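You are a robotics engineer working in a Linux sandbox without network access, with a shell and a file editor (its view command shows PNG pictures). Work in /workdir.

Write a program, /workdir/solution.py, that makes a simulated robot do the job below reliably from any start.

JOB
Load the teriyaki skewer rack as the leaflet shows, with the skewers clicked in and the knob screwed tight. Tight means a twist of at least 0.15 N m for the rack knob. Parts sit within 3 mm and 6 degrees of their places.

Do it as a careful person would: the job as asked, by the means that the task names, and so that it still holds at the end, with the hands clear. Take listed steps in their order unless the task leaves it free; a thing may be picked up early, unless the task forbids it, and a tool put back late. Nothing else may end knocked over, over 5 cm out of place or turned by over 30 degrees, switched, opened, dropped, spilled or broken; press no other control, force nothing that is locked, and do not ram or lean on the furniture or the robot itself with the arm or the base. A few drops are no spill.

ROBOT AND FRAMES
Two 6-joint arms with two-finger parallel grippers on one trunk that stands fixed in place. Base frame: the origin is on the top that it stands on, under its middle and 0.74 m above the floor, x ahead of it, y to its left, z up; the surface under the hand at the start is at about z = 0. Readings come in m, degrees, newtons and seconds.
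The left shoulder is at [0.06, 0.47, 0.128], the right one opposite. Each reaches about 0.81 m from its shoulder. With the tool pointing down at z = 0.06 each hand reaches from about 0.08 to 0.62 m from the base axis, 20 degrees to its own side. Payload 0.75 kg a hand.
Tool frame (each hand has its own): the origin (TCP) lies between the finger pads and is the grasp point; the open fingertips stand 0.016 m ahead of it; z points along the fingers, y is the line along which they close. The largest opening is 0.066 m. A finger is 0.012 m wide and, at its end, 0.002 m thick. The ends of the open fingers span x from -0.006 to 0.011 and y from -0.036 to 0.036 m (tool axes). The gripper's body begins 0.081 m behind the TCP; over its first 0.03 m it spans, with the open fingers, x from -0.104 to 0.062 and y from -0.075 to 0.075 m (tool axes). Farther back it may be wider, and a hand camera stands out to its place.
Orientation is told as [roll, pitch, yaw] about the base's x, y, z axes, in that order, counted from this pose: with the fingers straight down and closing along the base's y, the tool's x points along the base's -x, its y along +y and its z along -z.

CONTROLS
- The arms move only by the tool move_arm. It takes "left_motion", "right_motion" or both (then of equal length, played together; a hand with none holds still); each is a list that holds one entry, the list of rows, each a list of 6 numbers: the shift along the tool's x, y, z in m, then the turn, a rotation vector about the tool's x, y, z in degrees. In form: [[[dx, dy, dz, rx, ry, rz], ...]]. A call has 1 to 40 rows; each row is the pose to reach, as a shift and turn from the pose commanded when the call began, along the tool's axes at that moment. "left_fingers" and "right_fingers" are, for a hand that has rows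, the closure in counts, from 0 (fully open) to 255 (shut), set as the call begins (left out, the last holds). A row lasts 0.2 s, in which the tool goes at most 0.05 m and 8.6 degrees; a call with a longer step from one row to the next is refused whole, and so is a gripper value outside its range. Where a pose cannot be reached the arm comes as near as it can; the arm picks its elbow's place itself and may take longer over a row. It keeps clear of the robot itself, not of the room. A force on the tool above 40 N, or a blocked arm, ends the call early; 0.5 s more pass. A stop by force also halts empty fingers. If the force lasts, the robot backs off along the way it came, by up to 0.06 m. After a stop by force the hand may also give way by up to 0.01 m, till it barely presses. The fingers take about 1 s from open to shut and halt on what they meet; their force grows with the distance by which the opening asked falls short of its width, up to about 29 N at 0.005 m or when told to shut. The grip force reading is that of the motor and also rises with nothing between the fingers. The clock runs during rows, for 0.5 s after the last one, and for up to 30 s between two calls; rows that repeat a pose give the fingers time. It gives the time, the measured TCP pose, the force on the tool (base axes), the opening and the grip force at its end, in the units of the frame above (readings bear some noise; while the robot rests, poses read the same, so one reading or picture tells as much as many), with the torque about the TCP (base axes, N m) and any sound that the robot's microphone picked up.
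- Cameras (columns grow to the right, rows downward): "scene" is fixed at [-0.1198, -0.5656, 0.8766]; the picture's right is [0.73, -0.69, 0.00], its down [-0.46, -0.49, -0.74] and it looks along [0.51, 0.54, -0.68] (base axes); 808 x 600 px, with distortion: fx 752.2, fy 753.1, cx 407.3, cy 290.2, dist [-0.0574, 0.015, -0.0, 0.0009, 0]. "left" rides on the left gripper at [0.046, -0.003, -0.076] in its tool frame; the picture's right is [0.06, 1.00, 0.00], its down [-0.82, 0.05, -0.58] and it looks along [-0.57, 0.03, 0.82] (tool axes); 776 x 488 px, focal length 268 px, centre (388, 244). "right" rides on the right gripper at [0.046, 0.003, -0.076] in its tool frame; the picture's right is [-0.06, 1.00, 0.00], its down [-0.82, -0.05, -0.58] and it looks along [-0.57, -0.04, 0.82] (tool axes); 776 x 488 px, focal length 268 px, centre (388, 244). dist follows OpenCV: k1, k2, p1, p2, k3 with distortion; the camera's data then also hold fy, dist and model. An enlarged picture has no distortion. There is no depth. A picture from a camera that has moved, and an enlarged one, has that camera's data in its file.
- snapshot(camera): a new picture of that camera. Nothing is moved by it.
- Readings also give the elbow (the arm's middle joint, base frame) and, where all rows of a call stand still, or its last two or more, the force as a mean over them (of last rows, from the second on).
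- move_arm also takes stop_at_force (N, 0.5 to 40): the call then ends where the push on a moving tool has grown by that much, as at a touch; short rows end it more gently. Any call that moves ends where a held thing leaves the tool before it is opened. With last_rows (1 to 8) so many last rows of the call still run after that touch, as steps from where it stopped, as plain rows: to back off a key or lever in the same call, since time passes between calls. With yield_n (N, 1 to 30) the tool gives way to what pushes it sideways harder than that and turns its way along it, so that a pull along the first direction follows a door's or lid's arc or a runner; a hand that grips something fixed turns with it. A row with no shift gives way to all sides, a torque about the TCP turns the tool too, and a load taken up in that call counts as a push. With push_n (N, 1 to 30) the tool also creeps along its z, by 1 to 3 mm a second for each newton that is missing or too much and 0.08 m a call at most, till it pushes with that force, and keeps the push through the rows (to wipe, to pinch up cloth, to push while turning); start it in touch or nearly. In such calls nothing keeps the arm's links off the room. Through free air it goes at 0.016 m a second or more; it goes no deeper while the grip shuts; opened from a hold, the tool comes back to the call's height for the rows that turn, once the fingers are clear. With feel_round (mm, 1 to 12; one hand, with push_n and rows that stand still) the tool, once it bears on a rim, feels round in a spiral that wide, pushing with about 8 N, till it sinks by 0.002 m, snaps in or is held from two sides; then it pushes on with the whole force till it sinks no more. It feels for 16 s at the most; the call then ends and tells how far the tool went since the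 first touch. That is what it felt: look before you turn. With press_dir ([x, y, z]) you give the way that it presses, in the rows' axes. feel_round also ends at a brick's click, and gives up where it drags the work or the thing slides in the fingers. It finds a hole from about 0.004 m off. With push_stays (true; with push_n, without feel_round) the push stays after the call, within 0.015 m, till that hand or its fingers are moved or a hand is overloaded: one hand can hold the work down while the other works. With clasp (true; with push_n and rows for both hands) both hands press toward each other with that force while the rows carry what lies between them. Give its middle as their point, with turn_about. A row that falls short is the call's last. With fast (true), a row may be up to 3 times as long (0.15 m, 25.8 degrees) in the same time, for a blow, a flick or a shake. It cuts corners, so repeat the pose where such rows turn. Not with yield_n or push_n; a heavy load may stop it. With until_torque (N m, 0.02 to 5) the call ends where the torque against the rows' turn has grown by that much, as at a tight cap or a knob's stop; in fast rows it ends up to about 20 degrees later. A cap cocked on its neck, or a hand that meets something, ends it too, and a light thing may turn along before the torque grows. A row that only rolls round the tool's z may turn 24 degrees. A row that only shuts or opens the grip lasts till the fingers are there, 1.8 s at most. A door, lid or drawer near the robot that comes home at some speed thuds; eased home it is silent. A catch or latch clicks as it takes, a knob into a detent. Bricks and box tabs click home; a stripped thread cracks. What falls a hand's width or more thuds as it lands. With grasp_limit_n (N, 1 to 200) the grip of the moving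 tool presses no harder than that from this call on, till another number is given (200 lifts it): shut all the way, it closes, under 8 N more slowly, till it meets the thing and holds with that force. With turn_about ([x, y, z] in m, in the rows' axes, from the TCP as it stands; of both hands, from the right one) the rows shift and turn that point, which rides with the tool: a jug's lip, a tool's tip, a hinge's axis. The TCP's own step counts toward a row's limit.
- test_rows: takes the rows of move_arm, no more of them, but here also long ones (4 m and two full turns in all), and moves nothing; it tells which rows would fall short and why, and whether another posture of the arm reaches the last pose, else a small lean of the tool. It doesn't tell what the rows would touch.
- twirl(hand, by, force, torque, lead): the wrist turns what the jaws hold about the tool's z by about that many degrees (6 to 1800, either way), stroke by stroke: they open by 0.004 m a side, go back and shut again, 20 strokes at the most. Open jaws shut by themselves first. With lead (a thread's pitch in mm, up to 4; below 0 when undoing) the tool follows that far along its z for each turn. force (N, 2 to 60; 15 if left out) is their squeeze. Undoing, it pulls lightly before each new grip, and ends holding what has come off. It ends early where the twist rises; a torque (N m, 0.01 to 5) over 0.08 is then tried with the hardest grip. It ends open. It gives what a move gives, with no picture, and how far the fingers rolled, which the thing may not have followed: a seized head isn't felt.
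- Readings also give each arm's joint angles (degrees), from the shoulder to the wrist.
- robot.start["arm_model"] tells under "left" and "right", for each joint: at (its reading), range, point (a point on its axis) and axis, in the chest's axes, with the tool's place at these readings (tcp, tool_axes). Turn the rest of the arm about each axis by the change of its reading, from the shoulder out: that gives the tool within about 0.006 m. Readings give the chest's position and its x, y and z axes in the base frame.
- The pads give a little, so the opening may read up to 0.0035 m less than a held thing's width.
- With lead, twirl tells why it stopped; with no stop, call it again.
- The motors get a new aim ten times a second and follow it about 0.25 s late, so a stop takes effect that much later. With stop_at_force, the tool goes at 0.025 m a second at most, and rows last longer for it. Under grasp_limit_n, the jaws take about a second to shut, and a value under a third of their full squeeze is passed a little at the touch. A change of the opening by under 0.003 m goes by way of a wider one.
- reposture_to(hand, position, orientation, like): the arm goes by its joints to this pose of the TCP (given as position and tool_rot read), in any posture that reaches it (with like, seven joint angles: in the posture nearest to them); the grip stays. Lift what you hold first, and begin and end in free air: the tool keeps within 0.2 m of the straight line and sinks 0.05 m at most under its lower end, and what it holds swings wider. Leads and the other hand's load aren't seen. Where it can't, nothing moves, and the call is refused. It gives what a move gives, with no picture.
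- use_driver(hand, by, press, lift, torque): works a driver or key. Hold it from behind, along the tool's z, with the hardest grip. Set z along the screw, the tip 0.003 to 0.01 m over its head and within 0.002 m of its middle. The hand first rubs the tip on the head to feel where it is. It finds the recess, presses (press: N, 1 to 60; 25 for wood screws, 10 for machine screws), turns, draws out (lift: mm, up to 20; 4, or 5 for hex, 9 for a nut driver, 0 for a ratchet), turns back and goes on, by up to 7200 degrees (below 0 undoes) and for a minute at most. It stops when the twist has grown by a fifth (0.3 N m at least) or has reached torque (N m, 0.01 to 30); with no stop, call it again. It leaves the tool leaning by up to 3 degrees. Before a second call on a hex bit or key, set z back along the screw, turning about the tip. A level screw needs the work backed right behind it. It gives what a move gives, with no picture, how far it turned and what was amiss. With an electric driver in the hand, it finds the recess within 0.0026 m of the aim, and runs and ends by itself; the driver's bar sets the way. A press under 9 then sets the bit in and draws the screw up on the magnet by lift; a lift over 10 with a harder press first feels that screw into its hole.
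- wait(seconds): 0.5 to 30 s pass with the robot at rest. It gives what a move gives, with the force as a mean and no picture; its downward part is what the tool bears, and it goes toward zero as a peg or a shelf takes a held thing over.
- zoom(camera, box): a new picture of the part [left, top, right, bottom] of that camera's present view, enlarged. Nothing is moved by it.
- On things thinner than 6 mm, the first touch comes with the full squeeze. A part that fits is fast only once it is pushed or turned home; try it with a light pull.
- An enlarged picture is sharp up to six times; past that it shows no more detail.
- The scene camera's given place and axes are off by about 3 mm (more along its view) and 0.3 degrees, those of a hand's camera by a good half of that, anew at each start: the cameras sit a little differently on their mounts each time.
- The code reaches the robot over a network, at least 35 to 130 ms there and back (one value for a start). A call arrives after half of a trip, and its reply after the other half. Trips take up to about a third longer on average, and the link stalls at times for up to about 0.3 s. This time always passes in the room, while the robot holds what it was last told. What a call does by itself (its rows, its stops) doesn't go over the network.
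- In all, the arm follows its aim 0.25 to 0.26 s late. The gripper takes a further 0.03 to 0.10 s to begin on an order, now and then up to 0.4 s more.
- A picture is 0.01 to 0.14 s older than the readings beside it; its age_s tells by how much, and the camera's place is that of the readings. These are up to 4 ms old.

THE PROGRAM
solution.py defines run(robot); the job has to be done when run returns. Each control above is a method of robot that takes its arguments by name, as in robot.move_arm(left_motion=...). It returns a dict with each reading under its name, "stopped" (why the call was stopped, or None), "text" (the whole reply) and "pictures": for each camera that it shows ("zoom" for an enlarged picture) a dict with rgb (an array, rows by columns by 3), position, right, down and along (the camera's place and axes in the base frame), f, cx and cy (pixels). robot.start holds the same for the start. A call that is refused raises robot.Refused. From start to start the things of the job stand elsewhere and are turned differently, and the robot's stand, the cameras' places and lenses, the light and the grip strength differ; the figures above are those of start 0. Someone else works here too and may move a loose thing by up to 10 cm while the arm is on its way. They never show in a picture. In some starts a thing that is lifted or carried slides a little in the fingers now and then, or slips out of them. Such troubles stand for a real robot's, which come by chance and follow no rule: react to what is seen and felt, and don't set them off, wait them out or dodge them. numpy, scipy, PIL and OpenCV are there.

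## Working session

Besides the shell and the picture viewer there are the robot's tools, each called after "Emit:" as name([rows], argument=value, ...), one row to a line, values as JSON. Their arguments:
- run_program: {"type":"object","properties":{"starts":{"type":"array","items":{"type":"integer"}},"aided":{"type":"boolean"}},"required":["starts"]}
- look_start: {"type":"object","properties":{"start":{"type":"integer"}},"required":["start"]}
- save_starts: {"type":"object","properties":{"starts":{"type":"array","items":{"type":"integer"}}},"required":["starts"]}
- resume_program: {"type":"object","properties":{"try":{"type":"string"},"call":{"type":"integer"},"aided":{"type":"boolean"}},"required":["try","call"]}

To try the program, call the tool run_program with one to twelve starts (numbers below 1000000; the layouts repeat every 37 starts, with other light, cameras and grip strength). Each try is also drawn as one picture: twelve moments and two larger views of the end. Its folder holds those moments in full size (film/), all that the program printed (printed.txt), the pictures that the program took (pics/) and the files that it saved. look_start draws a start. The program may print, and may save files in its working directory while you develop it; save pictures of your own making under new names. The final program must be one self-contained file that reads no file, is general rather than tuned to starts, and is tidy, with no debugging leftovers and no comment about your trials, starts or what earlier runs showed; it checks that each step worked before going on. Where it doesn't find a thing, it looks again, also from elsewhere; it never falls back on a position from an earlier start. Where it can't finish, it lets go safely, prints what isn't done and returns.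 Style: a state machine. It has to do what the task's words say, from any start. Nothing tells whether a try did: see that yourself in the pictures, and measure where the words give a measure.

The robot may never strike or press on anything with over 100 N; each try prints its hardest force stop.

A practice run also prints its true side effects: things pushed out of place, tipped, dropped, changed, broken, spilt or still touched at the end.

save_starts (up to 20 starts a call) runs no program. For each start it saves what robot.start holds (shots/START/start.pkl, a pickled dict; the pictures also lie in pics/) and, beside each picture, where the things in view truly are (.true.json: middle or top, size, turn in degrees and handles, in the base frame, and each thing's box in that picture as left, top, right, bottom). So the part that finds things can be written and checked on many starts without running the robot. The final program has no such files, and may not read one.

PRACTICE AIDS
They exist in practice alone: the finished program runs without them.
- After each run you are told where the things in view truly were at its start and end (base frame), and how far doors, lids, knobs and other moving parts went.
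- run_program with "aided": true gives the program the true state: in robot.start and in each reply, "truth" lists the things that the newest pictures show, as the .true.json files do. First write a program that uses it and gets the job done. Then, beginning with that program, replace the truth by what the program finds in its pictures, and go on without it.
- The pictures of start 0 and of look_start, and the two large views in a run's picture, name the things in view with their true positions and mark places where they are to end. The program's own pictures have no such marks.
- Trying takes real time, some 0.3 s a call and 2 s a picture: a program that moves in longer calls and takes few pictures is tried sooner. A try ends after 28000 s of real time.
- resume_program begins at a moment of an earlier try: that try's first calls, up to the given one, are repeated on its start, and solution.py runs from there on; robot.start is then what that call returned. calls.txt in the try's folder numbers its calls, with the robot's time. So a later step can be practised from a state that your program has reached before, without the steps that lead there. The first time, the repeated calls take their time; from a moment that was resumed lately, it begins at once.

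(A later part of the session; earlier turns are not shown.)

```bash
cd /workdir/dev && cat p1_arm.py
```

```text
"""Loads the teriyaki skewer rack: skewers, five layers of food, top spider, knob."""
import itertools
from typing import NamedTuple

import cv2
import numpy as np
from scipy import ndimage
from scipy.linalg import block_diag
from scipy.optimize import least_squares
from scipy.spatial.transform import Rotation

UP = np.array([0.0, 0.0, 1.0])
TOOL_DOWN = np.diag([-1.0, 1.0, -1.0])
FULL_GAP = 0.066
TRAVEL_HEIGHT = 0.235


class Setback(Exception):
    """A step did not work out and has to be begun again."""


# ---------------------------------------------------------------- geometry

def turn(vector):
    return cv2.Rodrigues(np.asarray(vector, float))[0]


def turn_vector(matrix):
    return Rotation.from_matrix(matrix).as_rotvec()


def attitude(heading, tilt=0.0, spin=0.0, roll=0.0):
    """Tool axes: fingers down, leaning along the heading by tilt, across it by roll."""
    lean = Rotation.from_euler("ZXY", [heading, roll, -tilt], degrees=True).as_matrix()
    return lean @ turn(UP * np.radians(spin)) @ TOOL_DOWN


def unit(vector):
    return vector / np.linalg.norm(vector, axis=-1, keepdims=True)


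def toward(degrees):
    angle = np.radians(degrees)
    return np.stack([np.cos(angle), np.sin(angle), 0.0 * angle], axis=-1)


def bearing(vector):
    return np.degrees(np.arctan2(vector[1], vector[0]))


def heading_of(axes):
    return bearing(axes[:, 1]) - 90


def tilt_of(axes):
    return np.degrees(np.arctan2(-axes[2, 0], -axes[2, 2]))


def wrap(degrees, period=360.0):
    return (degrees + period / 2) % period - period / 2


def at_height(point, z):
    return np.array([point[0], point[1], z])


def apart(a, b):
    """Distance in plan."""
    return float(np.hypot(a[0] - b[0], a[1] - b[1]))


def off_segment(points, start, end):
    """Distance of points from a line segment."""
    span = end - start
    part = np.clip((points - start) @ span / (span @ span + 1e-12), 0, 1)
    return np.linalg.norm(points - start - np.outer(part, span), axis=1)


def camera_pose(picture):
    axes = np.array([picture["right"], picture["down"], picture["along"]]).T
    return np.array(picture["position"]), turn(turn_vector(axes))


class View:
    """A picture together with the pose of the camera that took it."""

    def __init__(self, picture, arm):
        self.rgb, self.cast, self.joints = np.asarray(picture["rgb"]), arm.cast, arm.joints
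        self.focal = picture["f"]
        self.centre = np.array([picture["cx"], picture["cy"]]) - 0.5
        self.size = np.array(self.rgb.shape[1::-1])
        self.place((arm.tcp, arm.axes), arm.mount(arm.errors))

    def place(self, tool, mount):
        self.tcp, self.tool_axes = tool
        self.eye = self.tcp + self.tool_axes @ mount[0]
        self.axes = self.tool_axes @ mount[1]

    def project(self, points):
        local = (np.asarray(points) - self.eye) @ self.axes
        return local[..., :2] / np.maximum(local[..., 2:], 1e-3) * self.focal + self.centre

    def holds(self, pixels):
        return ((pixels > 1) & (pixels < self.size - 2)).all(axis=-1)


# -------------------------------------------------------------------- arms

class Arm:
    """One arm, moved in true coordinates through its calibrated joint offsets."""

    STICTION = np.radians([0.28, 0.22, 0.5, 0.17, 0.1, 0.3])
    STICTION_BY_LOAD = np.array([0, 0.41, 0, 0, 0.3, 0])
    SOFTNESS = np.array([[0, 0, 0], [3.3, 1.7, 1.3], [0, 2.3, 0], [0, 0, 2.05], [0, 0, 2.05], [0, 0, 0]])
    STIFFNESS = 2300.0      # N/m, downward, with the hand over the rack
    FINGER_BOXES = np.array([[[-8, 0, 4], [11, 8, 16]], [[-16, 0, -14], [16, 16, 4]],
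                             [[-22, 0, -32], [22, 24, -14]], [[-28, 0, -73], [28, 28, -32]]]) / 1000
    BODY_BOXES = np.array([[[-34, 0, -110], [34, 77, -73]], [[0, 0, -95], [63, 12, -70]],
                           [[-116, 0, -200], [30, 30, -92]]]) / 1000

    def __init__(self, robot, side):
        self.robot, self.side = robot, side
        sign = 1.0 if side == "left" else -1.0
        self.shoulder = np.array([0.06, 0.47 * sign, 0.128])
        self.joint_signs = np.array([-sign, 1, 1, -sign, 1, -sign])
        self.errors = np.zeros(15)
        self.read(robot.start)
        eye, axes = camera_pose(robot.start["pictures"][side])
        self.told_mount = (eye - self.tcp) @ self.axes, self.axes.T @ axes
        self.nominal_mount = np.array([0.0464, -0.0028 * sign, -0.0761]), self.told_mount[1]
        self.bias = np.zeros(6)
        self.command = self.command_for(self.joints)
        self.cast = np.ones(3)

    def chain(self, joints):
        """TCP, tool axes, and a point on each joint's axis with that axis."""
        links = ([0, 0, 0], [0.06, 0, 0.3], [0, 0, 0.3], [0, 0, 0], [0, 0, 0], [0, 0, 0.1997])
        point, frame, points, axes = self.shoulder, np.eye(3), [], []
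        for angle, index, link in zip(joints, (2, 1, 1, 2, 1, 2), links):
            points.append(point)
            axes.append(frame[:, index])
            frame = frame @ turn(np.eye(3)[index] * angle)
            point = point + frame @ link
        return point, frame, np.array(points), np.array(axes)

    def solve(self, position, axes, seed):
        joints = np.array(seed)
        for _ in range(40):
            tcp, frame, points, hinges = self.chain(joints)
            miss = np.r_[position - tcp, turn_vector(axes @ frame.T)]
            if np.abs(miss).max() < 1e-6:
                break
            jacobian = np.r_[np.cross(hinges, tcp - points).T, hinges.T]
            step = np.linalg.solve(jacobian.T @ jacobian + 1e-5 * np.eye(6), jacobian.T @ miss)
            joints += step * min(1.0, 0.4 / np.abs(step).max())
        return joints

    def joint_error(self, joints, errors):
        """Zero offsets plus the bending of shoulder, elbow and wrist under the arm's weight."""
        tcp, _, points, hinges = self.chain(joints)
        lever = np.einsum("ij,ij->i", hinges, np.cross((points[4] + tcp) / 2 - points, -UP))
        error = errors[:6].copy()
        error[[1, 2, 4]] += lever[[1, 2, 4]] * errors[12:15]
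        return error

    def true_pose(self, joints, errors):
        return self.chain(joints + self.joint_error(joints, errors))[:2]

    def mount(self, errors):
        return self.nominal_mount[0] + errors[6:9], turn(errors[9:12]) @ self.nominal_mount[1]

    def joints_for(self, position, axes, seed):
        true = self.solve(position, axes, seed)
        return true - self.joint_error(true, self.errors)

    def read(self, reply):
        side = self.side
        axes = Rotation.from_euler("xyz", reply[side + "_tool_rot"], degrees=True).as_matrix() @ TOOL_DOWN
        coarse = np.radians(np.delete(reply[side + "_joint angles"], 2)) * self.joint_signs
        self.joints = self.solve(np.array(reply[side + "_position"]), axes, coarse)
        self.tcp, self.axes = self.true_pose(self.joints, self.errors)
        self.gap = reply[side + "_finger_gap"]
        self.force = np.array(reply.get(side + "_mean force", reply[side + "_wrist_force"]))
        self.reply = reply

    def command_for(self, joints, lead=0.0):
        """The command that holds these joints up; a lead of +-1 also overcomes their friction."""
        tcp, _, points, hinges = self.chain(joints)
        levers = hinges @ np.cross(np.diff([points[1], points[2], points[4], tcp], axis=0), UP).T
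        sag = np.radians((self.SOFTNESS * levers).sum(axis=1))
        return joints + sag + self.bias + lead * (self.STICTION + self.STICTION_BY_LOAD * np.abs(sag))

    def rows(self, commands):
        origin, frame = self.chain(self.command)[:2]
        return {self.side + "_motion": [[
            np.r_[(pose[0] - origin) @ frame, np.degrees(turn_vector(frame.T @ pose[1]))].tolist()
            for pose in map(self.chain, commands)]]}

    def play(self, commands, gap=None, **options):
        if gap is not None:
            options[self.side + "_fingers"] = int(round(255 * (1 - min(gap / FULL_GAP, 1))))
        for first in range(0, len(commands), 40):
            batch = commands[first:first + 40]
            self.read(self.robot.move_arm(**self.rows(batch), **options))
            self.command = batch[-1]
            if self.reply["stopped"] or "out of reach" in self.reply["text"]:
                self.bias = np.zeros(6)
                self.command = self.joints if self.reply["stopped"] else self.command_for(self.joints)
                raise Setback(self.reply["stopped"] or "the arm fell short")

    def way(self, poses, step=0.03):
        """Joint values from here along straight lines through true poses."""
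        way = [self.joints]
        for position, axes in poses:
            origin, frame = self.true_pose(way[-1], self.errors)
            swing = turn_vector(frame.T @ axes)
            count = int(max(np.linalg.norm(position - origin) / step, np.degrees(np.linalg.norm(swing)) / 6.5)) + 1
            for part in np.arange(1, count + 1) / count:
                way.append(self.joints_for(origin + part * (position - origin), frame @ turn(part * swing), way[-1]))
        return way

    def move(self, *poses, step=0.03, learn=0.3, **options):
        """Goes through true poses and learns a share of the miss that is left at the end."""
        way = self.way(poses, step)
        lead, commands = np.zeros(6), [self.command_for(self.joints)] if len(way) > 3 else []
        for before, joints in zip(way, way[1:]):
            lead = np.clip(lead + 5 * (joints - before) / self.STICTION, -1, 1)
            commands.append(self.command_for(joints, lead))
        self.play(commands + commands[-1:], **options)
        self.bias += learn * np.clip(way[-1] - self.joints, -0.02, 0.02)

    def reaches(self, position, axes):
        return np.linalg.norm(position - 0.2 * axes[:, 2] - self.shoulder) < 0.592

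    def heading_to(self, place):
        return bearing(place - self.shoulder)

    def above(self, place, axes, height=TRAVEL_HEIGHT):
        """The pose at a height over a place, drawn in toward the shoulder as far as the reach demands."""
        position = at_height(place, height)
        while not self.reaches(position, axes):
            position = position - 0.004 * toward(self.heading_to(place))
        return position, axes

    def route(self, place, axes, height=TRAVEL_HEIGHT):
        """Poses that rise clear of everything and go over a place, turning the wrist the way that is open."""
        start, end = self.above(self.tcp, self.axes), self.above(place, axes, height)
        poses = [start] if self.tcp[2] < TRAVEL_HEIGHT - 0.008 else []
        first, last = (wrap(heading_of(frame) - self.heading_to(position)) for position, frame in (start, end))
        for part in np.linspace(0, 1, int(abs(last - first) / 100) + 2)[1:-1]:
            position = start[0] + part * (end[0] - start[0])
            heading = self.heading_to(position) + first + part * (last - first)
            poses.append(self.above(position, turn(UP * np.radians(heading - heading_of(axes))) @ axes))
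        return poses + [end]

    def travel(self, place, axes, height=TRAVEL_HEIGHT, **options):
        self.move(*self.route(place, axes, height), **options)

    def watch(self, place, ahead=0.0, aside=0.0, height=TRAVEL_HEIGHT):
        """Points the open hand at a place from over it, or from as near as the reach allows."""
        heading = self.heading_to(place)
        for ahead in np.arange(ahead, -0.4, -0.005):
            position = at_height(place + ahead * toward(heading) + aside * toward(heading + 90), height)
            tilt, roll = -np.degrees(np.arctan2([ahead, aside], height - place[2] + 0.04))
            if self.reaches(position, attitude(heading, tilt, roll=roll)):
                break
        self.travel(position, attitude(heading, tilt, roll=roll), height, gap=FULL_GAP)

    def has_room(self, position, axes, gap, balls, margin=0.003):
        """Whether the hand is clear of balls given as rows of x, y, z, radius."""
        local = (balls[:, :3] - position) @ axes
        local[:, 1] = np.abs(local[:, 1])
        boxes = np.r_[self.FINGER_BOXES + [0, gap / 2, 0], self.BODY_BOXES]
        outside = np.maximum(boxes[:, 0, None] - local, local - boxes[:, 1, None]).clip(0)
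        return (np.linalg.norm(outside, axis=-1) - balls[:, 3]).min() > margin

    def least_height(self, axes):
        """How low the TCP can go before the gripper's body comes near to the table or a plate."""
        return 0.016 - (self.BODY_BOXES * axes[2]).min(axis=1).sum(axis=1).min()

    def can_take(self, poses, gap, balls):
        """Whether the arm can go through the poses, clear of the balls, of the wrist's lock and of the robot."""
        if not all(self.reaches(*pose) and self.has_room(*pose, gap, balls) for pose in poses):
            return False
        position, axes = poses[-1]
        way = self.way(poses + [(position - 0.006 * UP - 0.002 * toward(self.heading_to(position)), axes)])
        for joints in way[len(self.way(poses[:1])):-1]:
            points = self.chain(joints)[2]
            if (joints[4] < 0.25 or np.abs(joints[[3, 5]]).max() > 2.95
                    or (off_segment(balls[:, :3], points[2], points[4]) - balls[:, 3]).min() < 0.045
                    or not self.has_room(*self.true_pose(joints, self.errors), gap, balls, 0.001)):
                return False
        commands = [self.command_for(joints) for joints in way[::-1 - len(way) // 41][::-1]]
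        return self.side + " hand would fall short" not in self.robot.test_rows(**self.rows(commands))

    def come_down(self, position, axes, tolerance=0.0012):
        """Arrives from above in short steps, so that friction drags the same way all along."""
        for _ in range(4):
            for rise in (0.012, 0.006, 0.002):
                self.move((position + rise * UP, axes), step=0.012, learn=0.5)
                if self.force[2] > 15:
                    raise Setback("the hand has met something")
            for _ in range(3):
                if self.tcp[2] > position[2] + 0.0007:
                    self.move((position, axes), learn=0.4)
            if apart(self.tcp, position) < tolerance and abs(self.tcp[2] - position[2]) < 0.0015:
                return

    def lower(self, position, axes, push=11.0):
        """Sinks toward a pose in short steps, until the tool bears on something or something snaps in."""
        lags = []  # note
        for z in np.linspace(self.tcp[2], position[2], int(abs(self.tcp[2] - position[2]) / 0.0022) + 2)[1:]:
            self.move((at_height(position, z), axes), learn=0)
            lags.append('%.1f/%.0f' % ((self.tcp[2] - z) * 1e3, self.force[2]))  # note
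            if max(self.force[2], self.STIFFNESS * (self.tcp[2] - z)) > push or self.heard_snap():
                break
        note('lags', *lags)

    def heard_snap(self):
        return "snap" in self.reply["text"]

    def probe(self, entry, axes, depth, spacing, tries):
        """Lets the held part down at an entry, then ever farther round it, until it goes in by the depth."""
        for count in range(tries):
            place = entry + spacing * np.sqrt(count) * toward(137.5 * count)
            self.come_down(place + 0.005 * UP, axes, tolerance=0.0009)
            self.lower(place - (depth + 0.007) * UP, axes)
            note('probe', count, (self.tcp - entry) * 1e3, self.force)
            if self.tcp[2] < entry[2] - depth or self.heard_snap():
                return True
        return False

    def grip(self, gap, **options):
        """Sets the fingers and waits until they have come to rest."""
        self.play([self.command_for(self.joints)], gap, **options)
        for _ in range(4):
            before = self.gap
            self.read(self.robot.wait(seconds=0.5))
            if abs(self.gap - before) < 0.0005:
                return

    def view_of(self, picture):
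        """Places a picture by the pose that comes with it, since the arm creeps after a move."""
        eye, axes = camera_pose(picture)
        axes = axes @ self.told_mount[1].T
        self.joints = self.solve(eye - axes @ self.told_mount[0], axes, self.joints)
        self.tcp, self.axes = self.true_pose(self.joints, self.errors)
        return View(picture, self)

    def look(self):
        return self.view_of(self.robot.snapshot(camera=self.side)["pictures"][self.side])

    def look_closely(self, points, margin):
        """An enlarged picture that holds the points with a margin (m) around them."""
        whole = View(self.robot.start["pictures"][self.side], self)
        offsets = margin * np.r_[np.eye(3), -np.eye(3)] @ whole.axes.T
        pixels = whole.project(np.reshape(points, (-1, 1, 3)) + offsets).reshape(-1, 2)
        low, high = pixels.min(axis=0), pixels.max(axis=0)
        half = whole.size / 2 * np.clip(((high - low) / whole.size).max(), 1 / 6, 1.0)
        middle = np.clip((low + high) / 2, half, whole.size - half)
        box = [int(round(edge)) for edge in np.r_[middle - half, middle + half]]
        return self.view_of(self.robot.zoom(camera=self.side, box=box)["pictures"]["zoom"])


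# ------------------------------------------------------------- calibration

def find_features(view):
    """SIFT features of the picture's stereographic map, which turning the camera leaves alike."""
    scale, half = 2.4 * view.focal, np.array([345, 260])

    def flat(mapped):
        radial = (mapped - half) / scale
        return 2 * radial / (1 - (radial ** 2).sum(axis=-1, keepdims=True))

    grid = np.dstack(np.meshgrid(np.arange(2 * half[0]), np.arange(2 * half[1])))
    source = (flat(grid) * view.focal + view.centre).astype(np.float32)
    grey = cv2.remap(cv2.cvtColor(view.rgb, cv2.COLOR_RGB2GRAY), source, None, cv2.INTER_CUBIC)
    inside = ((source > 8) & (source < view.size - 8)).all(axis=-1).astype(np.uint8)
    sift = cv2.SIFT_create(1500, contrastThreshold=0.015, enable_precise_upscale=True)
    keys, descriptors = sift.detectAndCompute(grey, inside)
    return flat(np.array([key.pt for key in keys]).reshape(-1, 2)), descriptors


def find_tracks(views):
    """Features seen in three views or more, each as a list of (view index, image direction)."""
    features = [find_features(view) for view in views]
    parent = {}

    def root(node):
        while parent.setdefault(node, node) != node:
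            node = parent[node]
        return node

    for i, j in itertools.combinations(range(len(views)), 2):
        (here, first), (there, second) = features[i], features[j]
        if min(len(here), len(there)) < 20:
            continue
        pairs = np.array([(best.queryIdx, best.trainIdx) for best, other in cv2.BFMatcher().knnMatch(first, second, k=2)
                          if best.distance < 0.75 * other.distance
                          and np.abs(here[best.queryIdx] - there[best.trainIdx]).max() > 0.01])
        if len(pairs) < 20:
            continue
        fits = cv2.findEssentialMat(here[pairs[:, 0]], there[pairs[:, 1]], np.eye(3),
                                    cv2.USAC_ACCURATE, 0.999, 1 / views[i].focal)[1]
        if fits is not None and fits.sum() >= 15:
            for a, b in pairs[fits[:, 0] > 0]:
                parent[root((i, a))] = root((j, b))
    groups = {}
    for node in list(parent):
        groups.setdefault(root(node), []).append(node)
    return [[(i, features[i][0][k]) for i, k in group] for group in groups.values()
            if len({i for i, _ in group}) == len(group) >= 3]


def meet(eyes, rays):
    """The point nearest to all the rays, and how firmly they fix it."""
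    across = np.eye(3) - np.einsum("ki,kj->kij", rays, rays)
    total = across.sum(axis=0) + 1e-9 * np.eye(3)
    return np.linalg.solve(total, np.einsum("kij,kj->i", across, eyes)), np.linalg.eigvalsh(total)[0]


def calibrate(arm, views):
    """Bundle adjustment of the arm's errors; returns how many sightings agree with the result."""
    points, sightings = [], []
    for track in find_tracks(views):
        eyes = np.array([views[i].eye for i, _ in track])
        rays = np.array([unit(views[i].axes @ np.r_[seen, 1.0]) for i, seen in track])
        point, firmness = meet(eyes, rays)
        if firmness > 0.01 and ((point - eyes) * rays).sum(axis=1).min() > 0.08:
            sightings += [(i, len(points), seen) for i, seen in track]
            points.append(point)
    if len(points) < 30:
        return 0
    points = np.array(points)
    view_of, point_of, seen = (np.array(column) for column in zip(*sightings))
    count, size = len(views), len(arm.errors)
    spread = np.r_[0.001, 0.008, 0.008, 0.06, 0.03, 0.06, [0.002] * 3, [0.005] * 3, 0.01, 0.01, 0.02,
                   np.tile([0.00015] * 3 + [0.0007] * 3, count)]
    state = np.r_[arm.errors, np.zeros(6 * count)]

    def cameras(values):
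        for view, slack in zip(views, values[size:].reshape(-1, 6)):
            tcp, axes = arm.true_pose(view.joints, values)
            view.place((tcp + slack[:3], turn(slack[3:]) @ axes), arm.mount(values))
        return np.array([view.eye for view in views]), np.array([view.axes for view in views])

    def gather(index, values, length):
        total = np.zeros((length,) + values.shape[1:])
        np.add.at(total, index, values)
        return total

    for step in range(20):
        eyes, axes = cameras(state)
        if step % 10 == 0:
            nudged = [cameras(state + 1e-5 * nudge) for nudge in np.eye(len(state))]
            by_state = np.array([np.c_[e - eyes, turn_vector(a @ axes.transpose(0, 2, 1))].ravel()
                                 for e, a in nudged]).T / 1e-5
        offset = points[point_of] - eyes[view_of]
        local = np.einsum("kij,ki->kj", axes[view_of], offset)
        miss = (local[:, :2] / local[:, 2:] - seen) * views[0].focal
        by_local = np.concatenate([np.tile(np.eye(2), (len(local), 1, 1)), -local[:, :2, None] / local[:, 2:, None]], 2)
        by_point = views[0].focal / local[:, 2:, None] * by_local @ axes[view_of].transpose(0, 2, 1)
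        by_camera = np.concatenate([-by_point, np.cross(by_point, offset[:, None])], axis=2)
        weight = (10 / (1 + (miss ** 2).sum(axis=1) / max(0.5, 10 * 0.7 ** step) ** 2))[:, None, None]
        point_t, camera_t = weight * by_point.transpose(0, 2, 1), weight * by_camera.transpose(0, 2, 1)
        inverse = np.linalg.inv(gather(point_of, point_t @ by_point, len(points)) + 100 * np.eye(3))
        point_slope = gather(point_of, point_t @ miss[..., None], len(points))
        mixed = np.zeros((len(points), count, 6, 3))
        mixed[point_of, view_of] = camera_t @ by_point
        mixed = mixed.reshape(len(points), -1, 3)
        reduced = (block_diag(*gather(view_of, camera_t @ by_camera, count))
                   - np.tensordot(mixed @ inverse, mixed, ([0, 2], [0, 2])))
        slope = (gather(view_of, camera_t @ miss[..., None], count).ravel()
                 - (mixed @ inverse @ point_slope).sum(axis=0).ravel())
        change = -np.linalg.solve(by_state.T @ reduced @ by_state + np.diag(spread ** -2),
                                  by_state.T @ slope + state / spread ** 2)
        points -= (inverse @ (point_slope + (by_state @ change @ mixed)[..., None]))[..., 0]
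        state += change
    cameras(state)
    arm.errors = state[:size]
    arm.read(arm.reply)
    return int((np.linalg.norm(miss, axis=1) < 0.8).sum())
```

```bash
cd /workdir/dev && cat p2_vision.py
```

```text
# ------------------------------------------------------------------- parts

class Kind(NamedTuple):
    """A sort of thing. Its mark is the middle of its top face, or of the ferrule of a skewer."""
    name: str
    level: float            # of the mark over the table, where it is laid out
    height: float           # of the mark over the thing's own foot
    radius: float
    rings: tuple            # circular edges as (radius, depth under the mark)
    surround: tuple = ()    # more of them, which show only before it is picked up
    hues: tuple = None      # range of hue in degrees, and least saturation
    outline: tuple = ()     # (radius, height) from the foot to the top
    underside: tuple = ()   # hues of the lowest bands of the outline, where they differ
    hold: float = 0.0       # height of the TCP over the mark in the grip
    opening: float = 0.058
    squeeze: float = 16.0
    gaps: tuple = (0.026, 0.05)
    tilts: tuple = (15, 23, 30)


SKEWER = Kind("skewer", 0.025, 0.018, 0.003, ((0.0058, 0),), ((0.0068, 0.002),), (22, 60, 0.15),
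              hold=0.124, opening=0.022, squeeze=200, gaps=(0.0015, 0.006), tilts=(15, 21, 26))
CHICKEN = Kind("chicken", 0.032, 0.024, 0.021, ((0.0041, 0.0005), (0.0055, -0.0015)), (), (2, 24, 0.15),
               ((0.015, 0), (0.0185, 0.005), (0.0185, 0.019), (0.015, 0.024)), hold=-0.003)
MUSHROOM = Kind("mushroom", 0.032, 0.022, 0.022, ((0.0041, 0),), ((0.0212, 0.013),), (25, 40, 0.2),
                ((0.0165, 0), (0.0212, 0.007), (0.0205, 0.013), (0.011, 0.022)), ((20, 55, 0.055),), hold=-0.003)
PINEAPPLE = Kind("pineapple", 0.026, 0.016, 0.021, ((0.0039, 0.0017),), ((0.0058, 0),), (42, 68, 0.12),
                 ((0.019, 0), (0.019, 0.016)), hold=0.0035)
BROCCOLI = Kind("broccoli", 0.045, 0.035, 0.021, ((0.004, 0),), (), (86, 135, 0.16),
                ((0.01, 0), (0.0195, 0.019), (0.017, 0.028), (0.008, 0.036)), ((56, 82, 0.12),) * 2, hold=-0.005)
SPIDER = Kind("spider", 0.016, 0.016, 0.012, ((0.004, 0), (0.012, 0)),
              hold=0.0095, opening=0.04, squeeze=200, gaps=(0.019, 0.027), tilts=(0, 12, 22))
KNOB = Kind("knob", 0.022, 0.022, 0.015, ((0.0145, 0),), (), (-15, 8, 0.3), ((0.0148, 0), (0.0148, 0.022)),
            hold=0.001, opening=0.045, squeeze=200, gaps=(0.025, 0.032), tilts=(0, 12, 22))
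FOODS = (CHICKEN, MUSHROOM, PINEAPPLE, BROCCOLI)
PARTS = (SKEWER, *FOODS, SPIDER, KNOB)

TRAY = Kind("rack", 0.03, 0.03, 0.1, ((0.1, 0.004), (0.0952, 0.004), (0.088, 0.02)))
SOCKET = Kind("socket", 0.03, 0.02, 0.014, ((0.008, 0), (0.0133, 0)))
KNOB_HOLE = Kind("hole", 0.022, 0.022, 0.004, ((0.0038, 0),))
EYELET = Kind("eyelet", 0.007, 0.007, 0.01, ((0.0039, 0), (0.0093, 0)))
SEAT_CIRCLE = 0.058
SEAT_BEARINGS = np.array([-60.0, 180.0, 60.0])
ROD_RADIUS = 0.0023
ROD_LENGTH = 0.151
STUD_TOP = 0.159
HUB_TOP = 0.148


class Sighting(NamedTuple):
    kind: Kind
    mark: np.ndarray
    yaw: float = 0.0
    fallen: bool = False


# ------------------------------------------------------------------ vision

class Plan:
    """A square piece of a picture, redrawn as if it lay on a level plane seen from above."""

    def __init__(self, view, middle, half, grain):
        self.middle, self.grain = np.asarray(middle, float), grain
        self.reach = int(half / grain)
        steps = np.arange(-self.reach, self.reach + 1) * grain
        self.x, self.y = np.meshgrid(steps, steps)
        pixels = view.project(self.middle + np.dstack([self.x, self.y, 0 * self.x])).astype(np.float32)
        self.seen = view.holds(pixels)
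        smooth = cv2.GaussianBlur(view.rgb.astype(np.float32), (0, 0), 0.35 * grain / grain_at(view, self.middle))
        self.rgb = cv2.remap(smooth, pixels, None, cv2.INTER_LINEAR, borderMode=cv2.BORDER_REPLICATE)

    def peaks(self, score, within, least=-1.0):
        """The local best places of a score map within a distance of the middle, the best first."""
        tops = (score == cv2.dilate(score, np.ones((5, 5)))) & (np.hypot(self.x, self.y) <= within) & self.seen
        cells = np.argwhere(tops & (score > least))
        for row, column in cells[np.argsort(-score[tuple(cells.T)])]:
            shifts = [(a - c) / min(2 * (a + c - 2 * b), -1e-9)
                      for a, b, c in (score[row, column - 1:column + 2], score[row - 1:row + 2, column])]
            offset = (np.array([column, row]) + shifts - self.reach) * self.grain
            yield self.middle + np.r_[offset, 0], float(score[row, column])


def grain_at(view, point):
    return np.linalg.norm(point - view.eye) / view.focal


def slopes(image, blur):
    smooth = cv2.GaussianBlur(image, (0, 0), blur)
    return cv2.Sobel(smooth, -1, 1, 0, scale=1 / 8), cv2.Sobel(smooth, -1, 0, 1, scale=1 / 8)


def edge_field(rgb, blur=1.2, faint=2.0):
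    """Edge directions as doubled angles, so that it is all one which side is the brighter."""
    gx, gy = slopes(24 * np.sqrt(rgb + 10), blur)
    xx, yy, xy = (gx * gx).sum(axis=-1), (gy * gy).sum(axis=-1), (gx * gy).sum(axis=-1)
    level = cv2.dilate(xx + yy, np.ones((5, 5))) + faint ** 2
    return (xx - yy) / level, 2 * xy / level


def band(inner, outer, grain):
    """Weights of a soft-edged annulus that sum to one, and the bearing of each of its cells."""
    reach = int(outer / grain) + 3
    x, y = np.meshgrid(*[np.arange(-reach, reach + 1)] * 2)
    distance = np.hypot(x, y)
    weight = np.exp(-0.5 * ((distance - np.clip(distance, inner / grain, outer / grain)) / 0.8) ** 2)
    return weight / weight.sum(), np.arctan2(y, x)


def ring_score(plan, radius):
    """How well a circular edge is met round each point, up to about 0.8."""
    weight, angle = band(radius, radius, plan.grain)
    first, second = edge_field(plan.rgb)
    return cv2.filter2D(first, -1, weight * np.cos(2 * angle)) + cv2.filter2D(second, -1, weight * np.sin(2 * angle))


def mean_round(image, inner, outer, grain):
    return cv2.filter2D(np.float32(image), -1, band(inner, outer, grain)[0])


def crown_score(plan, cast, ring):
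    """High inside a green crown, and highest on the bore's smooth disc among the florets."""
    red, green, blue = cv2.split(cv2.GaussianBlur(plan.rgb, (0, 0), 0.0008 / plan.grain) / cast)
    crown = (green > 0.97 * red) & (green > 1.25 * blue) & (red < 140)
    rough = np.hypot(*slopes(np.log(plan.rgb[..., 1] + 8), 0.8)).clip(0, 0.25)
    around, inside = mean_round(rough, 0.005, 0.008, plan.grain), mean_round(rough, 0, 0.0032, plan.grain)
    disc = (0.35 * (around - inside) / (around + 0.01) + 0.6 * ring).clip(0)
    return (0.33 * mean_round(crown, 0.005, 0.015, plan.grain)
            + disc * np.clip(3 * mean_round(crown, 0.005, 0.008, plan.grain) - 1, 0, 1))


def within_hues(rgb, hues, slack=1.0):
    """One where a colour is within the hues, falling to nought outside them and toward grey."""
    hue, saturation, _ = cv2.split(cv2.cvtColor(np.float32(rgb), cv2.COLOR_RGB2HSV))
    low, high, least = hues
    beyond = np.maximum(np.abs(wrap(hue - (low + high) / 2)) - (high - low) / 2, 0)
    return np.exp(-(beyond / (3 * slack)) ** 2) * np.clip(slack * saturation / least - 1, 0, 1)


def colour_score(plan, hues, cast):
    """How well the colour round each point suits, with little weight on glare."""
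    vivid = (np.ptp(plan.rgb, axis=-1) / (plan.rgb.max(axis=-1) + 10)) ** 2 / (plan.rgb.max(axis=-1) + 10)
    return within_hues(mean_round(plan.rgb / cast * vivid[..., None], 0, 0.012, plan.grain), hues, slack=2.0)


def find_all(view, kind, middle, within, least=-1.0):
    """Marks of a kind on the level of the middle, as (place, score), the best first."""
    rings = kind.rings + kind.surround
    span = max([radius for radius, _ in rings] + [0.012])
    grain = max(0.8 * grain_at(view, middle), span / 110, within / 320, 0.0002)
    plans = {depth: Plan(view, middle - depth * UP, within + span + 6 * grain, grain)
             for depth in {0} | {depth for _, depth in rings}}
    score = np.mean([ring_score(plans[depth], radius) for radius, depth in rings], axis=0)
    if kind.name == BROCCOLI.name:
        score = crown_score(plans[0], view.cast, score)
    if kind.hues:
        score = score * colour_score(plans[0], kind.hues, view.cast)
    return plans[0].peaks(score, within, least)


def find(view, kind, middle, within):
    return next(find_all(view, kind, middle, within), (middle, 0.0))


def find_rod(view, foot, top, within):
    """Fits the two outlines of a rod; within bounds the sideways shift of its foot and its top."""
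    across = unit(np.cross(top - foot, view.eye - foot))
    grain = max(0.0002, 0.7 * grain_at(view, (foot + top) / 2))
    reach = int((max(within) + ROD_RADIUS) / grain) + 5
    parts = np.linspace(0, 1, 80)
    points = (foot + np.outer(parts, top - foot))[:, None] + np.outer(np.arange(-reach, reach + 1) * grain, across)
    pixels = view.project(points).astype(np.float32)
    strip = cv2.remap(view.rgb, pixels, None, cv2.INTER_LINEAR, borderMode=cv2.BORDER_REPLICATE)
    edges = np.maximum(edge_field(strip.astype(np.float32), 1.0, 1.5)[0], 0) * view.holds(pixels)
    sides = [ndimage.shift(edges, (0, side * ROD_RADIUS / grain), order=1) for side in (-1, 1)]
    both = (np.minimum(*sides) + sides[0] + sides[1]) / 3
    low, high = np.meshgrid(*[np.arange(-limit, limit + 1e-9, grain / 2) for limit in within])
    columns = reach + (low[..., None] + (high - low)[..., None] * parts) / grain
    rows = np.broadcast_to(np.arange(len(parts)), columns.shape)
    score = ndimage.map_coordinates(both, [rows, columns], order=1).mean(axis=-1)
    best = np.unravel_index(score.argmax(), score.shape)
    return foot + low[best] * across, top + high[best] * across, float(score[best])


def find_flat_skewer(view, middle, within, yaws):
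    """The mark of a skewer that lies flat, the bearing of its tip, and the score."""
    plan = Plan(view, middle, within + ROD_LENGTH, 0.001)
    shades, best = np.float32(np.sqrt(plan.rgb + 10)), (middle, 0.0, 0.0)

    def stripe(image, inner, outer):
        """High where a stripe along the rows stands out from a ground that is alike on both its sides."""
        a, b, c, d = (np.roll(image, rows, axis=0) for rows in (-outer, -inner, inner, outer))
        one, other, ground = (cv2.transform(cv2.absdiff(*pair), np.ones((1, 3))) for pair in ((a, b), (c, d), (a, d)))
        return (np.minimum(one, other) - ground) / (np.minimum(one, other) + ground + 1.5)

    for yaw in yaws:
        level = cv2.getRotationMatrix2D((plan.reach, plan.reach), float(yaw), 1)
        image = cv2.warpAffine(shades, level, plan.x.shape)
        rod = cv2.dilate(stripe(image, 0, 5), np.ones((3, 1))).clip(0)
        rod = cv2.blur(rod * cv2.warpAffine(np.float32(plan.seen), level, rod.shape), (71, 1))
        rod = np.sqrt((np.roll(rod, -37, axis=1) * np.roll(rod, -107, axis=1)).clip(0))
        ferrule = stripe(image, 4, 8).clip(0)
        ferrule = np.roll(2 * cv2.blur(ferrule, (17, 1)) - 2 * cv2.blur(ferrule, (35, 1)), 9, axis=1)
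        may_stand = np.abs(plan.y - (view.eye - middle) @ toward(yaw + 90)) < 0.012
        score = rod * np.sqrt(ferrule.clip(0)) * ~may_stand * (np.hypot(plan.x, plan.y) < within)
        cell = np.unravel_index(score.argmax(), score.shape)
        if score[cell] > best[2]:
            best = (middle + plan.x[cell] * toward(yaw) + plan.y[cell] * toward(yaw + 90), yaw, float(score[cell]))
    return best


def find_eyelets(view, hub, yaw):
    """Where a level spider's eyelets are due, where they show, and their scores."""
    due = hub + SEAT_CIRCLE * toward(yaw + SEAT_BEARINGS) - (SPIDER.level - EYELET.level) * UP
    places, scores = zip(*(find(view, EYELET, place, 0.006) for place in due))
    return due, np.array(places), np.array(scores)


def find_spokes(view, hub):
    """The yaw of a spider, from its three eyelets, and the score of the middling one."""
    best = (0.0, 0.0)
    for yaw in range(0, 120, 8):
        _, places, scores = find_eyelets(view, hub, yaw)
        turns = wrap(bearing((places - hub).T) - yaw - SEAT_BEARINGS)
        best = max(best, (np.median(scores), yaw + np.average(turns, weights=scores ** 4 + 1e-9)))
    return best[1], best[0]


def fit_spider(view, hub, yaw):
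    """The hub's true place along its line of sight, and the spider's turn out of the level pose of that yaw."""
    due, places, scores = find_eyelets(view, hub, yaw)
    shape, seen = np.r_[[hub], due] - hub, view.project(np.r_[[hub], places])
    weights = 2.0 * np.r_[0.5, scores > 0.2][:, None]

    def misses(change):
        pixels = view.project(hub + change[:3] + shape @ turn(change[3:]).T)
        return np.r_[(weights * (pixels - seen)).ravel(), change[:3] / 0.004, change[3:] / 0.05]

    change = least_squares(misses, np.zeros(6), x_scale=0.01).x
    return hub + change[:3], turn(change[3:])


def colour_layers(kind, rgb):
    """Where the colours of a kind's underside show, band by band, and last where that of the rest shows."""
    rest = within_hues(rgb, kind.hues)
    return [within_hues(rgb, hues) * (1 - rest) for hues in kind.underside] + [rest]


def find_blobs(view, kind, middle, within):
    """Patches of a kind's colour and size. A mushroom's cap is left out, for wood looks the same."""
    plan = Plan(view, middle, within + 0.04, 0.002)
    suits = np.max(colour_layers(kind, plan.rgb / view.cast)[:1 if kind is MUSHROOM else None], axis=0)
    score = mean_round(suits * plan.seen, 0, 0.013, plan.grain) - mean_round(suits, 0.023, 0.031, plan.grain)
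    return plan.peaks(cv2.GaussianBlur(score, (0, 0), 1.5), within, 0.5)


def skin(kind):
    """Patches of a part's surface round its centre: places, normals times areas, and bands of the outline."""
    outline = np.array([(0, 0), *kind.outline, (0, kind.outline[-1][1])])
    patches = []
    for number, (start, span) in enumerate(zip(outline, np.diff(outline, axis=0))):
        count = int(np.linalg.norm(span) / 0.005) + 1
        for row, angle in itertools.product(range(count), range(0, 360, 20)):
            radius, height = start + (row + 0.5) / count * span
            out = toward(angle + 10 * row)
            patches.append((radius * out + (height - kind.height / 2) * UP,
                            (span[1] * out - span[0] * UP) / count * radius * np.radians(20), number))
    return map(np.array, zip(*patches))


def fit_body(kind, views, guess, hiders):
    """The centre and axis with which a part's shape best covers its colours, and the share covered."""
    places, normals, bands = skin(kind)
    maps = []
    for view in views:
        blur, clear = 0.0008 / grain_at(view, guess), np.ones(view.rgb.shape[:2])
        for ball in hiders:
            cv2.circle(clear, view.project(ball[:3]).astype(int), int(ball[3] / grain_at(view, ball[:3])), 0, -1)
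        layers = colour_layers(kind, cv2.GaussianBlur(view.rgb / view.cast, (0, 0), blur))
        maps.append(np.array([clear * cv2.GaussianBlur(2 * layer - 1, (0, 0), 1.5 * blur) for layer in layers]))

    def cover(poses):
        across = unit(np.cross(poses[:, 3:], [0.6, 0.8, 1e-3]))
        frames = np.stack([across, np.cross(poses[:, 3:], across), poses[:, 3:]], axis=1)
        points, facing, covered, whole = poses[:, None, :3] + places @ frames, normals @ frames, 0, 0
        for view, layers in zip(views, maps):
            rays = (view.eye - points) / np.linalg.norm(view.eye - guess)
            areas = (facing * rays).sum(axis=-1).clip(0) / np.linalg.norm(rays, axis=-1) ** 3
            x, y = np.moveaxis(np.clip(view.project(points) + 0.5, 0, view.size - 1).astype(int), -1, 0)
            covered += (areas * layers[np.minimum(bands, len(layers) - 1), y, x]).sum(axis=1)
            whole += areas.sum(axis=1)
        return covered / len(views), covered / whole

    chance, poses = np.random.default_rng(0), np.tile(np.r_[guess, UP], (30, 1))
    for spread in 0.85 ** np.arange(22):
        steps = spread * chance.normal(size=(210, 6)) * [0.008, 0.008, 0.008, 1.2, 1.2, 1.2]
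        poses = np.r_[poses, np.repeat(poses, 7, axis=0) + steps]
        poses[:, 2], poses[:, 3:] = poses[:, 2].clip(0.004, 0.05), unit(poses[:, 3:])
        covered, share = cover(poses)
        best = np.argsort(((poses[:, :3] - guess) ** 2).sum(axis=1) / 8 - 3e-5 * poses[:, 5] - covered)[:30]
        poses = poses[best]
    return poses[0, :3], poses[0, 3:], share[best[0]]


def spot_parts(view, middle, within):
    """The loose parts in a view, the clearest first."""
    candidates = []
    for kind in PARTS:
        for place, score in itertools.islice(find_all(view, kind, at_height(middle, kind.level), within, 0.28), 8):
            yaw, support = find_spokes(view, place) if kind is SPIDER else (0.0, 1.0)
            if kind is SKEWER:
                support = 2 * find_rod(view, place + 0.01 * UP, place + 0.1 * UP, (0.002, 0.006))[2] - 0.25
            if support > 0.28:
                candidates.append((min(score, support), Sighting(kind, place, yaw)))
        if kind.outline:
            candidates += [(score - 1, Sighting(kind, place + kind.height / 2 * UP, fallen=True))
                           for place, score in find_blobs(view, kind, at_height(middle, 0.022), within)]
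    parts = []
    for _, part in sorted(candidates, key=lambda candidate: -candidate[0]):
        if all(apart(part.mark, other.mark) > 0.025 for other in parts):
            parts.append(part)
    return parts


def colour_cast(views):
    """The tint that the light and the camera give to grey things."""
    pixels = np.concatenate([view.rgb[:160:4, ::4].reshape(-1, 3) for view in views]).astype(float)
    peak = pixels.max(axis=1)
    grey = pixels[(pixels.min(axis=1) > 0.72 * peak) & (peak > 50) & (peak < 235)]
    return np.median(grey / grey.mean(axis=1, keepdims=True), axis=0) if len(grey) else np.ones(3)
```

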